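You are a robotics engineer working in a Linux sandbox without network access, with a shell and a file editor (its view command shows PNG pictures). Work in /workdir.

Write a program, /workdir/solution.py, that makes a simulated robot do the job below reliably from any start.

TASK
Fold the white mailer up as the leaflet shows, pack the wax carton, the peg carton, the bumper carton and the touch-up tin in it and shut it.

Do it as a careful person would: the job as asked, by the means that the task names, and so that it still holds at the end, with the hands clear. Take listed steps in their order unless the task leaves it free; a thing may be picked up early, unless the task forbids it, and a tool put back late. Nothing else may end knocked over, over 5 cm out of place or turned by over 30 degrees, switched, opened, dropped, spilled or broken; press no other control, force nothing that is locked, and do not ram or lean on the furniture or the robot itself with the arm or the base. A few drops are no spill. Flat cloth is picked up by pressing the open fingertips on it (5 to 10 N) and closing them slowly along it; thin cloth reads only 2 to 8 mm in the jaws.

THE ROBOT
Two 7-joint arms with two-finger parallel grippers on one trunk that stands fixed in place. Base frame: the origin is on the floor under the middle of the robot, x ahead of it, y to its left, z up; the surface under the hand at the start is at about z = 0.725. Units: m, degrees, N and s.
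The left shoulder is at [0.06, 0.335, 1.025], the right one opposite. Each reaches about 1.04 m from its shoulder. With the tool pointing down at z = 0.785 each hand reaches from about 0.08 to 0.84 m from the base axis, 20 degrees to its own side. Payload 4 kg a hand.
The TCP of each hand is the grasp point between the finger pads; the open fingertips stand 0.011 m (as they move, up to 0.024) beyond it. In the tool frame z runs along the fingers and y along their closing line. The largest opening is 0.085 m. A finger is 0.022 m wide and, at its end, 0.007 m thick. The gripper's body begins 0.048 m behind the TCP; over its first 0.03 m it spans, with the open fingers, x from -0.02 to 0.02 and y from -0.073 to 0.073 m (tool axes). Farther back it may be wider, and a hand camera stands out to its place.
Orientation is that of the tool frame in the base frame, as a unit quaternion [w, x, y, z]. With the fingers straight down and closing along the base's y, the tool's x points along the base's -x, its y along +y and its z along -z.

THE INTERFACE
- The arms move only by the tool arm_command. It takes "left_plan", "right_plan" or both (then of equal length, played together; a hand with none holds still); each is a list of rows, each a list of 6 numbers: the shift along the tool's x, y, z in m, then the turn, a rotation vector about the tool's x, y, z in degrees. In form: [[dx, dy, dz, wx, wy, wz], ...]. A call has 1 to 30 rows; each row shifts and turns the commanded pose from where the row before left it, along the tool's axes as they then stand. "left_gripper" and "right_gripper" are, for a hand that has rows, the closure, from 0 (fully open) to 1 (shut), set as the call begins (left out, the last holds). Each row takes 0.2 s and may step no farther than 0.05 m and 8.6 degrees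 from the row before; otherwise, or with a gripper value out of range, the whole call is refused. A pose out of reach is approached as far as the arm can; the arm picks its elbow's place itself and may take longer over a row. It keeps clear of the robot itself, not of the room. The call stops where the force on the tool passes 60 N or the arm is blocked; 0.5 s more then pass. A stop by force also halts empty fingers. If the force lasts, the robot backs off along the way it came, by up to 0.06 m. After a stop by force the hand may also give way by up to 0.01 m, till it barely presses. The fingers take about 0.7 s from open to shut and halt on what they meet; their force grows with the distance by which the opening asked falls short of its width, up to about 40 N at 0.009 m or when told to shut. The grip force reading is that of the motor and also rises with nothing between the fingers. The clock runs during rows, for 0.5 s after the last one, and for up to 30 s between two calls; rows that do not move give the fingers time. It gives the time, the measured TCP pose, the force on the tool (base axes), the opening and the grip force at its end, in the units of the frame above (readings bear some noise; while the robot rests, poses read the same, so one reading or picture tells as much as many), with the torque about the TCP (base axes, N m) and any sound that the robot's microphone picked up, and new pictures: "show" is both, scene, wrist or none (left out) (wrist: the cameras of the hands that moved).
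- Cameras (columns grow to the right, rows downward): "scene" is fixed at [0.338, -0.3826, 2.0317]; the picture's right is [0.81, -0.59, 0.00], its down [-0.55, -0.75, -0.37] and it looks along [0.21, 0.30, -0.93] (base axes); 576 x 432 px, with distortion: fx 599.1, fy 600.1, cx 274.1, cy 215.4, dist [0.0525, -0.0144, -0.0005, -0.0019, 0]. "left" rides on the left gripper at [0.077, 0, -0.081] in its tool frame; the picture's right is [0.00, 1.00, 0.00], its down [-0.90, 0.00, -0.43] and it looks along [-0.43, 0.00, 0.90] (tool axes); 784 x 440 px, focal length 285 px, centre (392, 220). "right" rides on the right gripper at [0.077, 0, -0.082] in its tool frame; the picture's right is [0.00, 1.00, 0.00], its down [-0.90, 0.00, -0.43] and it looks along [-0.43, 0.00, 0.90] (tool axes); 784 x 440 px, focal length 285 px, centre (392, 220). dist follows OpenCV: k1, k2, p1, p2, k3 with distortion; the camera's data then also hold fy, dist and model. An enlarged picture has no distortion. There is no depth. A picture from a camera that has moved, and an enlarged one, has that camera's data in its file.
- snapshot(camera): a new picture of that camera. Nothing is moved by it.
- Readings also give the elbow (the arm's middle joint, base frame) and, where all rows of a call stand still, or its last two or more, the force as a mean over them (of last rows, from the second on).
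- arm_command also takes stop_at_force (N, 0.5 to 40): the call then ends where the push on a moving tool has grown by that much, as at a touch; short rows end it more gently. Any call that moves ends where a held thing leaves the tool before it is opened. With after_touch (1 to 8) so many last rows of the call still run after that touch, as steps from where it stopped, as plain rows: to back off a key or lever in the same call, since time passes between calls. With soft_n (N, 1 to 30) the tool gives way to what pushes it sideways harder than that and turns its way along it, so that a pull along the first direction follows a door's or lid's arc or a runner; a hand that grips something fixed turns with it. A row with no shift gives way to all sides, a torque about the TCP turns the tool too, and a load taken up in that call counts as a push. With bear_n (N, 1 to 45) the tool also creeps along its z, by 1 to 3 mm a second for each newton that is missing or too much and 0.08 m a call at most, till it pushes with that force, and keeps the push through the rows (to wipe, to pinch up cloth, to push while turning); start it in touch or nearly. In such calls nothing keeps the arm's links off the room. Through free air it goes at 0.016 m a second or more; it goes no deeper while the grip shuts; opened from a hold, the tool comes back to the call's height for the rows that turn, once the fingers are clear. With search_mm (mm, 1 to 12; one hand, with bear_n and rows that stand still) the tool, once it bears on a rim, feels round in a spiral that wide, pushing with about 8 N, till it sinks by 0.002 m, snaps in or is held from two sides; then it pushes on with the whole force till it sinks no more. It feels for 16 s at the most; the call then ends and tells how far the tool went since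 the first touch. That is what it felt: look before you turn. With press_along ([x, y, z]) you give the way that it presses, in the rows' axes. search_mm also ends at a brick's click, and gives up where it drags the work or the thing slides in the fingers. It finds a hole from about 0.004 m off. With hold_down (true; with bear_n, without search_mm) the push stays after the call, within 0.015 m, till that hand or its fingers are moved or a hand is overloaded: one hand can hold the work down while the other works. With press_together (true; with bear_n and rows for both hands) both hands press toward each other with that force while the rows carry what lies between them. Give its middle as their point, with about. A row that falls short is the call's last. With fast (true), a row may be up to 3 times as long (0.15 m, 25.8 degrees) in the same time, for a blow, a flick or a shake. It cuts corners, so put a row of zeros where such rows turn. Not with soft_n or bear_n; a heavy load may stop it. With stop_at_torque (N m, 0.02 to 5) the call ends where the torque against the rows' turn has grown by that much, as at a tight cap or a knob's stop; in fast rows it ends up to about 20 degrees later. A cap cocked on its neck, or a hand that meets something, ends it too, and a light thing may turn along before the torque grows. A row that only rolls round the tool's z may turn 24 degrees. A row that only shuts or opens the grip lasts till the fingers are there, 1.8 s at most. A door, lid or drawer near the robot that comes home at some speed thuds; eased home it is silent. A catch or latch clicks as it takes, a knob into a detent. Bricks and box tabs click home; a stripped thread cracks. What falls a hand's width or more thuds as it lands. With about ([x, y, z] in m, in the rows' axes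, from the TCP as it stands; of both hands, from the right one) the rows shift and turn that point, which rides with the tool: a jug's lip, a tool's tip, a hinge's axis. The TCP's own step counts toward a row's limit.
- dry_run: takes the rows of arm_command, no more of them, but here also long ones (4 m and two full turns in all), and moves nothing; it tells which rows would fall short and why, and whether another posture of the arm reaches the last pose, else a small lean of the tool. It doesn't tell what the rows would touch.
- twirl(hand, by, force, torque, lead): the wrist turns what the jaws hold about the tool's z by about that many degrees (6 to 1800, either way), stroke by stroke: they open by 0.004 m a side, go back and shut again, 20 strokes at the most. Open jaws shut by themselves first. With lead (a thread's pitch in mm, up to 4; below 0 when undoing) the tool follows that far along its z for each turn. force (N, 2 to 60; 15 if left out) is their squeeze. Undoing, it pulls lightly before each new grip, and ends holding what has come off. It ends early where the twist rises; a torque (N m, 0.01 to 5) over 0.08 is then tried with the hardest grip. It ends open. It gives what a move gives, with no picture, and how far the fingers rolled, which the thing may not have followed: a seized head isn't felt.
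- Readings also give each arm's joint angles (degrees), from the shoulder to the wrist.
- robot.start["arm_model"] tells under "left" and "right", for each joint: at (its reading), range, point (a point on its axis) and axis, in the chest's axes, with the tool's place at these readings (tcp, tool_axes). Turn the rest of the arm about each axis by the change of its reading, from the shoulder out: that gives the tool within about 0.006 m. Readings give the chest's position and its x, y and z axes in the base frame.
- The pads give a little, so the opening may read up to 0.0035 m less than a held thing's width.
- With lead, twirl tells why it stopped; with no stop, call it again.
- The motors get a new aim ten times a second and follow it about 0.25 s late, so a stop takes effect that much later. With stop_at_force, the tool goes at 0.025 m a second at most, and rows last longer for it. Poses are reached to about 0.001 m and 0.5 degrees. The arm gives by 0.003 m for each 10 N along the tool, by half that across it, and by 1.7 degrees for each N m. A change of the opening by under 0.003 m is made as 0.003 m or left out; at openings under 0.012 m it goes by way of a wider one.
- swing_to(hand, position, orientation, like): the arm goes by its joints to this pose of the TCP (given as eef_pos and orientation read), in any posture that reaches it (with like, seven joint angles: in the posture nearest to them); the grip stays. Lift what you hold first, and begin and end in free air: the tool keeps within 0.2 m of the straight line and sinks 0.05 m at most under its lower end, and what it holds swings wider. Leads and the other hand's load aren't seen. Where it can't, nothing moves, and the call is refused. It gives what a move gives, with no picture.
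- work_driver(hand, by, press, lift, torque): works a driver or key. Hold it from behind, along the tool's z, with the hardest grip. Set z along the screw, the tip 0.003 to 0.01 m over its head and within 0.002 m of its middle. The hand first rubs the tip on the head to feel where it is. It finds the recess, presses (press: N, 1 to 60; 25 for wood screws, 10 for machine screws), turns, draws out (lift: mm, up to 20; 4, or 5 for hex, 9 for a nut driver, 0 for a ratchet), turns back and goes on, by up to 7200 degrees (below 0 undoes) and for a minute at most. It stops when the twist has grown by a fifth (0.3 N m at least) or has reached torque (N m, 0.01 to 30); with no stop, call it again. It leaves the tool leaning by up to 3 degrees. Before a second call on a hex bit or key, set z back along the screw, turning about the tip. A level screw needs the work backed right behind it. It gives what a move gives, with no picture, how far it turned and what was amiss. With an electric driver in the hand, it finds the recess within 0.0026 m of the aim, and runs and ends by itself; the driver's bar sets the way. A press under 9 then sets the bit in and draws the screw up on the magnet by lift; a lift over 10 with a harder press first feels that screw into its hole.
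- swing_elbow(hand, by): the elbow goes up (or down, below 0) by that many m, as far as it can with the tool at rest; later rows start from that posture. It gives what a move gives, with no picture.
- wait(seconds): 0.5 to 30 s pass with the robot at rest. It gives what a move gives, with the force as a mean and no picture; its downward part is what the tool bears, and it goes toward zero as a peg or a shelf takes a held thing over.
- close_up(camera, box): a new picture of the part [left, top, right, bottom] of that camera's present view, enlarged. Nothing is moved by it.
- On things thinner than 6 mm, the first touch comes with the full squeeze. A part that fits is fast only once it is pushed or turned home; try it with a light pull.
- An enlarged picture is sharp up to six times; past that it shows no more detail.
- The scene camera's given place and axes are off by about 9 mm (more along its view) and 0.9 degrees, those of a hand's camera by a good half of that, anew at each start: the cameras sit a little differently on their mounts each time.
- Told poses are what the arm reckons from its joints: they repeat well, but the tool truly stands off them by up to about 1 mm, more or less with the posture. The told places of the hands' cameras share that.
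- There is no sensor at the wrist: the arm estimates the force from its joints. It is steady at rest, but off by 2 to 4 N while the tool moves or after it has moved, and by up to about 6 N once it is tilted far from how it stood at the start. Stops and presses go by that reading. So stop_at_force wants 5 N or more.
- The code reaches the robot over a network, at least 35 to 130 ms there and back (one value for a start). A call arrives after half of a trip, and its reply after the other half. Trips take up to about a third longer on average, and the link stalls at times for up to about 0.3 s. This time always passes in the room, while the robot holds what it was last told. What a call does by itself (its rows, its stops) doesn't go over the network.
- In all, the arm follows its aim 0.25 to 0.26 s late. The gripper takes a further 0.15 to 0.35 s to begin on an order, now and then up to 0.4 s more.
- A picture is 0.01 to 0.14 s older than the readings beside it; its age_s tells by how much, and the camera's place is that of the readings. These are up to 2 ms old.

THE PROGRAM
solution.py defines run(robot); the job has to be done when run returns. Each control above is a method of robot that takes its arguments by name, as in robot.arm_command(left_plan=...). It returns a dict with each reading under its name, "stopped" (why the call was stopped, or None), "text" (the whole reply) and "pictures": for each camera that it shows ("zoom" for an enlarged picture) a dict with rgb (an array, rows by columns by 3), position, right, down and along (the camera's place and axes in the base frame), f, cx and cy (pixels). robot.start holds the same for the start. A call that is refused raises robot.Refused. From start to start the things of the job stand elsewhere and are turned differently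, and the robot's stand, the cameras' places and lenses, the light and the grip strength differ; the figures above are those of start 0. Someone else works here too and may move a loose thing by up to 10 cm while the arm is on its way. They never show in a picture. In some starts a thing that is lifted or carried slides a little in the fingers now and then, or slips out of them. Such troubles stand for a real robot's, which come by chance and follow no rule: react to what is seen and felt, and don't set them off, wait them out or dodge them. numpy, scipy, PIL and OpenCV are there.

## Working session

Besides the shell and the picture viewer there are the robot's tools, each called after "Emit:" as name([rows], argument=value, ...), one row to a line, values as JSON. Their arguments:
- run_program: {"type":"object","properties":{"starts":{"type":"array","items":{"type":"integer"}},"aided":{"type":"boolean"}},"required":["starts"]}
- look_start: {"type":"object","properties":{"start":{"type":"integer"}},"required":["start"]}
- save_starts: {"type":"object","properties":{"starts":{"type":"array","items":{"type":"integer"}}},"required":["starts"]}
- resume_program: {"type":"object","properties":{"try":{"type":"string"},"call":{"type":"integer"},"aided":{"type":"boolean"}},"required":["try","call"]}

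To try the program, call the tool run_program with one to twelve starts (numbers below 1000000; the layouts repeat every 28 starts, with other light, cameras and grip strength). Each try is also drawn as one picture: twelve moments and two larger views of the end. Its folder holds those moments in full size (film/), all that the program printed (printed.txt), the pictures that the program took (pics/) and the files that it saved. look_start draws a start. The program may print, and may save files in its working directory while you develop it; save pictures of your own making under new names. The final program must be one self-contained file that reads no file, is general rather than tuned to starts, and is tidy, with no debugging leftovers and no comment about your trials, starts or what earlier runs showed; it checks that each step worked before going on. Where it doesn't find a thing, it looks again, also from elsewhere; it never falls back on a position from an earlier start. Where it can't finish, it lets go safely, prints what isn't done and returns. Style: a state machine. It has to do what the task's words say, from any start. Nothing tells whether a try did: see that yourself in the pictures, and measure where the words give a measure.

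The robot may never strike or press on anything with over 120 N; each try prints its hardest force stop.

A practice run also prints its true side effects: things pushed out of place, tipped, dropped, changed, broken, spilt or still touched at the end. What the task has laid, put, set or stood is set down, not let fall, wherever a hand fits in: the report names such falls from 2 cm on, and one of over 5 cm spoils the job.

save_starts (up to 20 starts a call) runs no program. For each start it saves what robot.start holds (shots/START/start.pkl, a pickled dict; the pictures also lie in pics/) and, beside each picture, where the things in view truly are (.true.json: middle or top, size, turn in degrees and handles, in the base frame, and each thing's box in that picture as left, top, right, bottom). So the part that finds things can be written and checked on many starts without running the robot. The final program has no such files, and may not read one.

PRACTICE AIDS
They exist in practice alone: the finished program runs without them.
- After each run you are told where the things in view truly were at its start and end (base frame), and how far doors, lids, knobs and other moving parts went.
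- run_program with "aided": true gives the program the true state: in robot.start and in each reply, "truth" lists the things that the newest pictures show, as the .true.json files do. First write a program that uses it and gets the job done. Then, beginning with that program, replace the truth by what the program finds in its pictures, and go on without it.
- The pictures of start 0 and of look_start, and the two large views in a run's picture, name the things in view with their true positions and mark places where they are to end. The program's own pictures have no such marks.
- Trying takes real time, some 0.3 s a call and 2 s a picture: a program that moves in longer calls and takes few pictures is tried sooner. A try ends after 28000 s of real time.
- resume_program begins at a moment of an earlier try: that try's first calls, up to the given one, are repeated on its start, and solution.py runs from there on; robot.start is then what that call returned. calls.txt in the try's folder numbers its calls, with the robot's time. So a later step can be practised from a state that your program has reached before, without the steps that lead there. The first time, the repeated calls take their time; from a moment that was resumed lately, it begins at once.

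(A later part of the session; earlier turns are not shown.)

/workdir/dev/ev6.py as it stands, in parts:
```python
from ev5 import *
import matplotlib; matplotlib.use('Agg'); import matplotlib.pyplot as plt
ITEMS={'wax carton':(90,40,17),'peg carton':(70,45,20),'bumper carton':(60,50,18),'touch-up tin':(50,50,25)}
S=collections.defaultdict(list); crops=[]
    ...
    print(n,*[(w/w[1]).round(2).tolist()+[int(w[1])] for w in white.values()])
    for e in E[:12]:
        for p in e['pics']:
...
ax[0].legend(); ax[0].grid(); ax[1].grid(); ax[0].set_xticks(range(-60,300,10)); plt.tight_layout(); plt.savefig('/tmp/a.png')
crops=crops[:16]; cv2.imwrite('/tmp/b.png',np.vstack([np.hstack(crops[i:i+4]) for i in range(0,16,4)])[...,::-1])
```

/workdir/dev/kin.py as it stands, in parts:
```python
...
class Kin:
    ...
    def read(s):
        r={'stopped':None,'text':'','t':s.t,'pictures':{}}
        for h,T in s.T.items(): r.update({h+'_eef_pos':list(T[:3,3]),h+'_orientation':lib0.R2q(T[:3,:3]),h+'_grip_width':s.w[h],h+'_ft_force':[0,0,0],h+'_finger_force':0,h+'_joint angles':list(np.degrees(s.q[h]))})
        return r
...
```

View /tmp/a.png

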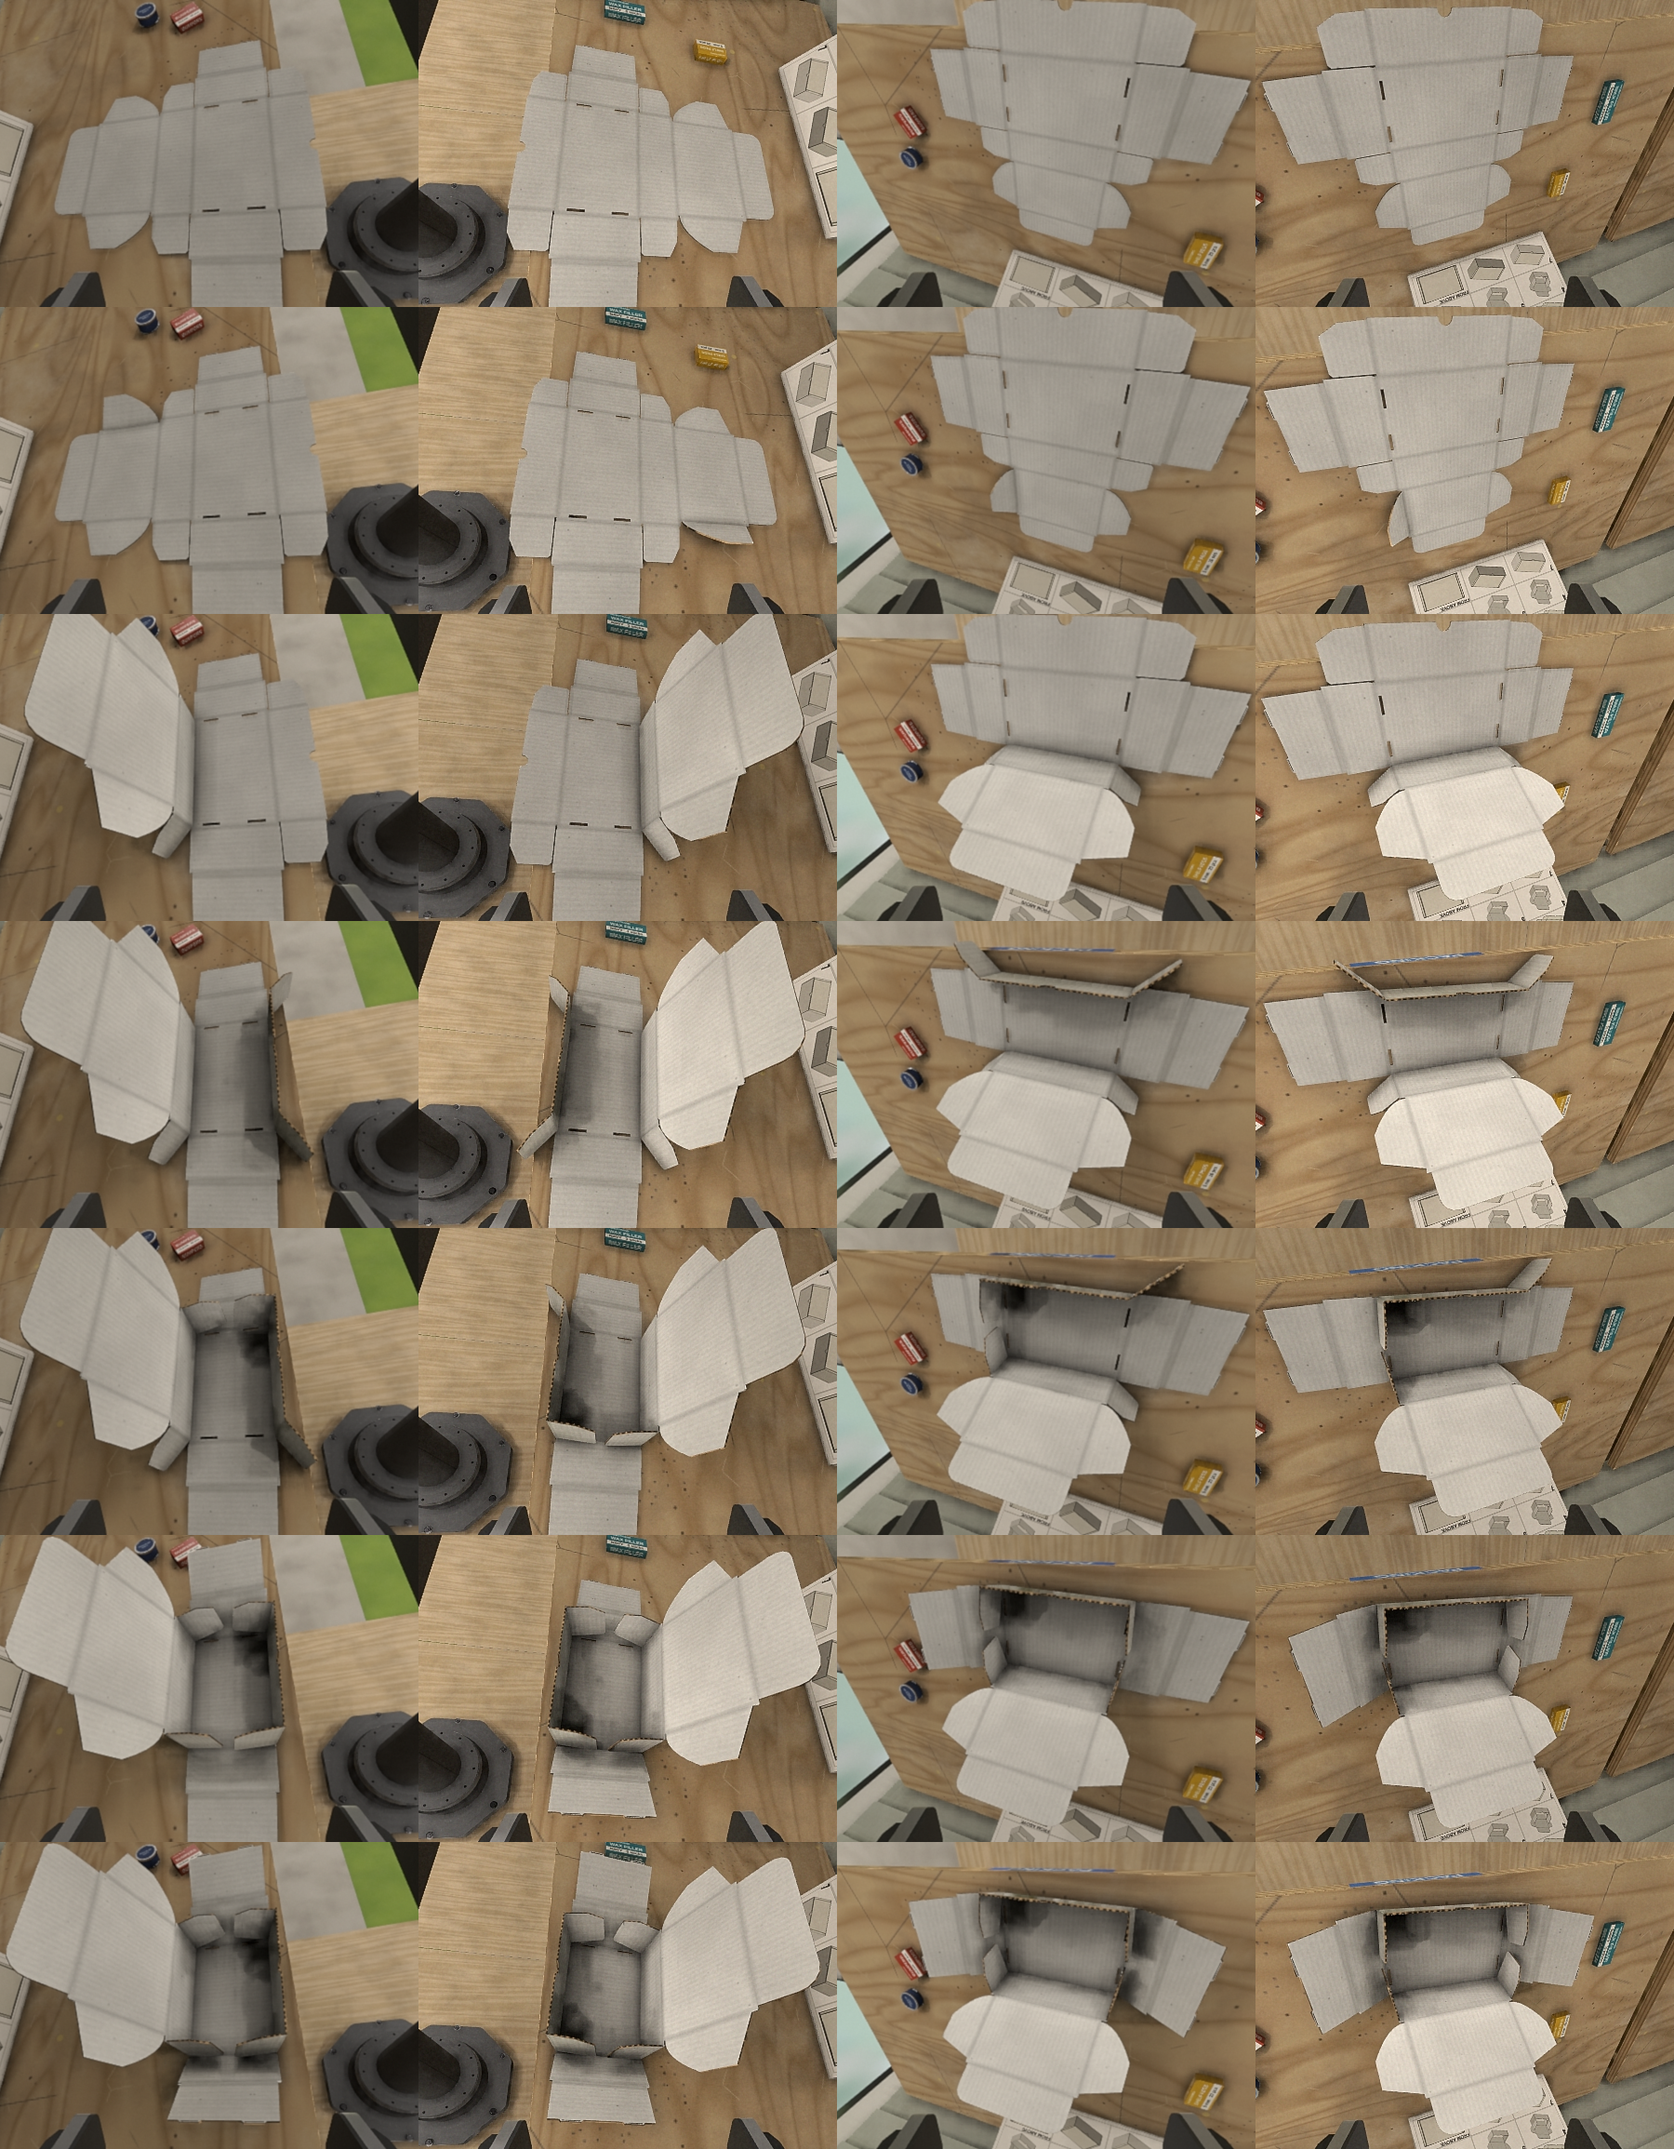

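View /tmp/b.png

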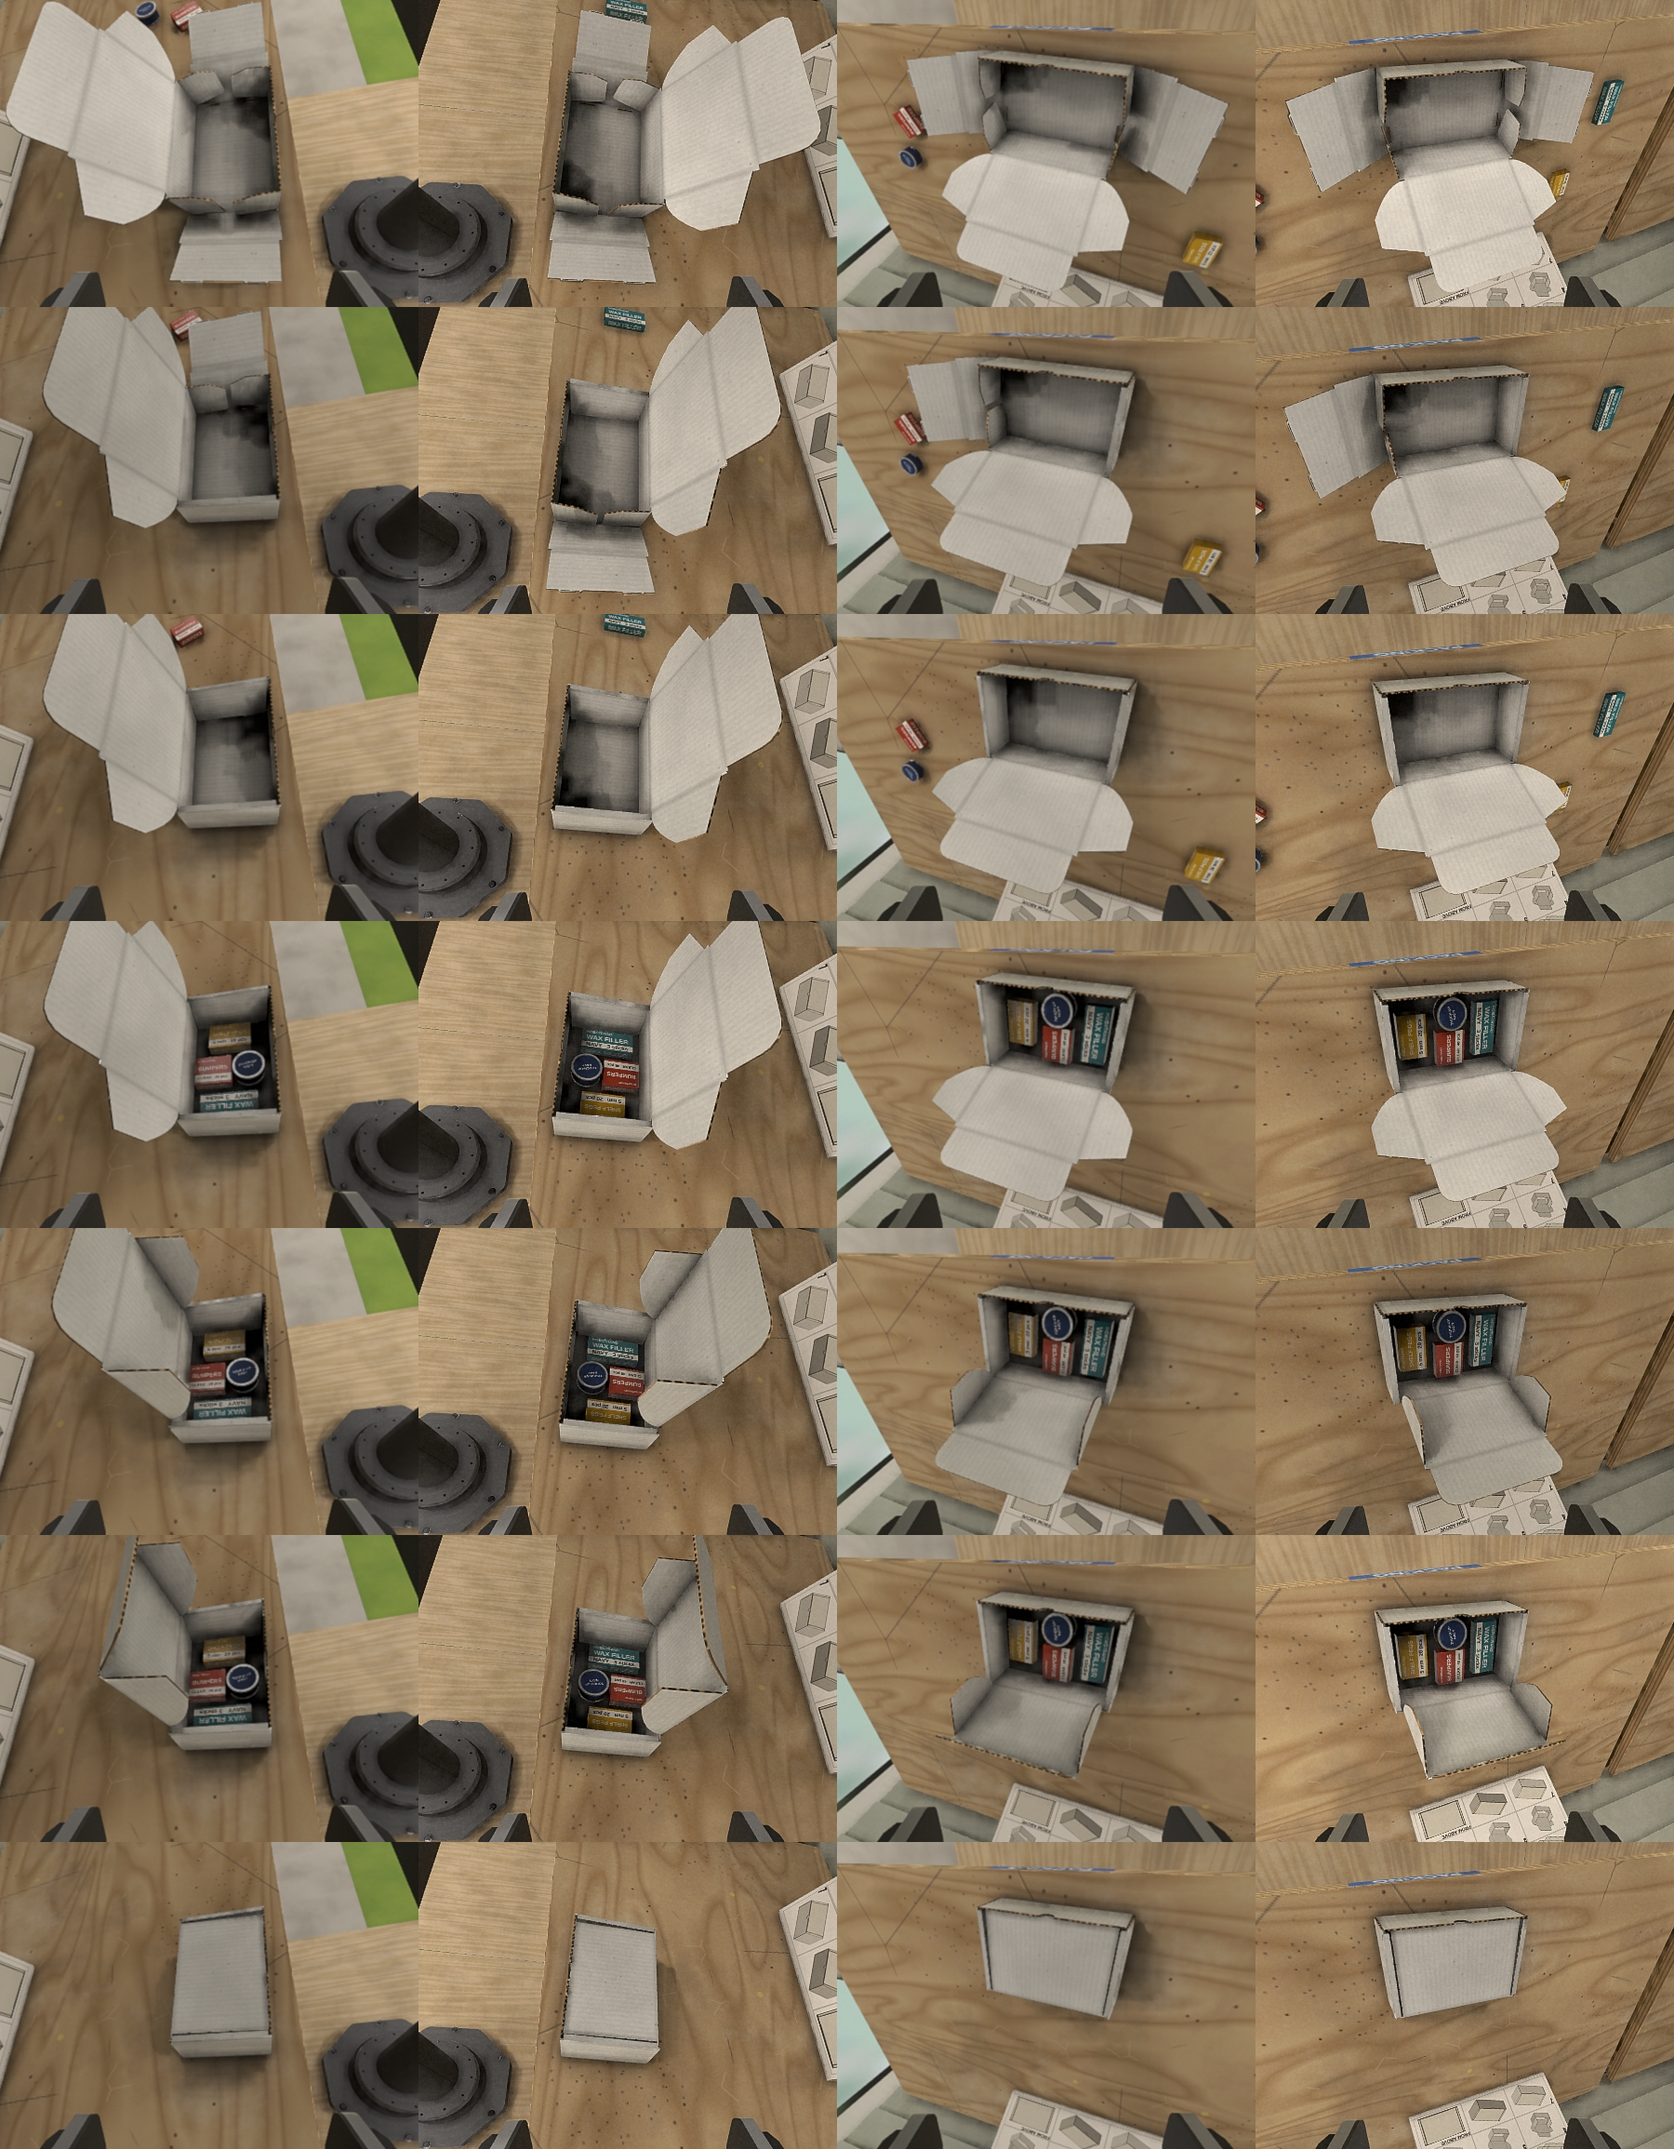

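```bash
cd /workdir/dev; rm -f /tmp/a.png /tmp/b.png; python3 - <<'E'
s=open('ev6.py').read()
s=s.replace("import matplotlib; matplotlib.use('Agg'); import matplotlib.pyplot as plt\n","")
a=s.index('fig,ax='); b=s.index('crops=crops[:16]')
s=s[:a]+'''im=np.full((420,1100,3),255,np.uint8)
for h in range(-60,301,10): cv2.line(im,((h+60)*3,0),((h+60)*3,400),(225,)*3); h%20 or cv2.putText(im,str(h),((h+60)*3-10,415),0,.4,0)
for y in range(0,401,40): cv2.line(im,(0,y),(1100,y),(225,)*3)
for (k,v),c in list(zip(S.items(),((0,0,0),(200,200,0),(0,190,230),(0,0,255),(255,0,0))))[::-1]:
    v=np.vstack(v); v=v[v[:,2]>0.1]; v=v[np.random.permutation(len(v))[:8000]]
    im[np.int32(400-v[:,1]*400),np.int32((v[:,0]+60)%360*3)]=c
    if k=='wood': print(np.percentile(v[v[:,1]>.2],[.5,5,50,95,99.5],axis=0).T.round(2).tolist())
cv2.imwrite('/tmp/a.png',im)
'''+s[b:].replace("crops[:16]","crops[::3][:12]").replace("range(0,16,4)","range(0,12,4)").replace("cv2.imwrite('/tmp/b.png',","cv2.imwrite('/tmp/b.png',")
open('ev6.py','w').write(s.replace("for e in E[:12]:","for e in E[:12]+[e for e in E[12:] if 'find' in e['tag']]:"))
E
python3 ev6.py
```

```text
041_start12 [1.0, 1.0, 0.9700000286102295, 186] [0.9900000095367432, 1.0, 0.9800000190734863, 182]
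041_start3 [1.0099999904632568, 1.0, 0.9300000071525574, 196] [1.0499999523162842, 1.0, 0.8999999761581421, 195]
041_start8 [1.0399999618530273, 1.0, 0.9599999785423279, 178] [1.0299999713897705, 1.0, 0.949999988079071, 161]
044_start31 [1.2799999713897705, 1.0, 0.8600000143051147, 173] [0.9800000190734863, 1.0, 0.9900000095367432, 173]
044_start40 [1.0399999618530273, 1.0, 0.949999988079071, 164] [1.0299999713897705, 1.0, 0.9800000190734863, 179]
044_start8 [1.0399999618530273, 1.0, 0.9599999785423279, 178] [1.0299999713897705, 1.0, 0.949999988079071, 161]
045_start31 [1.2799999713897705, 1.0, 0.8600000143051147, 173] [0.9800000190734863, 1.0, 0.9900000095367432, 173]
045_start33 [1.0, 1.0, 0.9900000095367432, 159] [0.9900000095367432, 1.0, 1.0099999904632568, 169]
045_start47 [0.9599999785423279, 1.0, 0.9800000190734863, 170] [0.9700000286102295, 1.0, 0.9800000190734863, 161]
047_start34 [1.0299999713897705, 1.0, 0.9300000071525574, 145] [1.0499999523162842, 1.0, 0.9300000071525574, 187]
047_start36 [1.0199999809265137, 1.0, 0.949999988079071, 144] [1.0399999618530273, 1.0, 0.9599999785423279, 214]
047_start48 [1.0299999713897705, 1.0, 0.9399999976158142, 158] [1.0299999713897705, 1.0, 0.949999988079071, 140]
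047_start55 [1.0199999809265137, 1.0, 0.9399999976158142, 170] [1.0, 1.0, 0.9399999976158142, 228]
[[4.38, 32.21, 34.69, 37.1, 223.24], [0.24, 0.3, 0.33, 0.4, 0.65], [0.42, 0.73, 0.89, 1.02, 1.1]]
```

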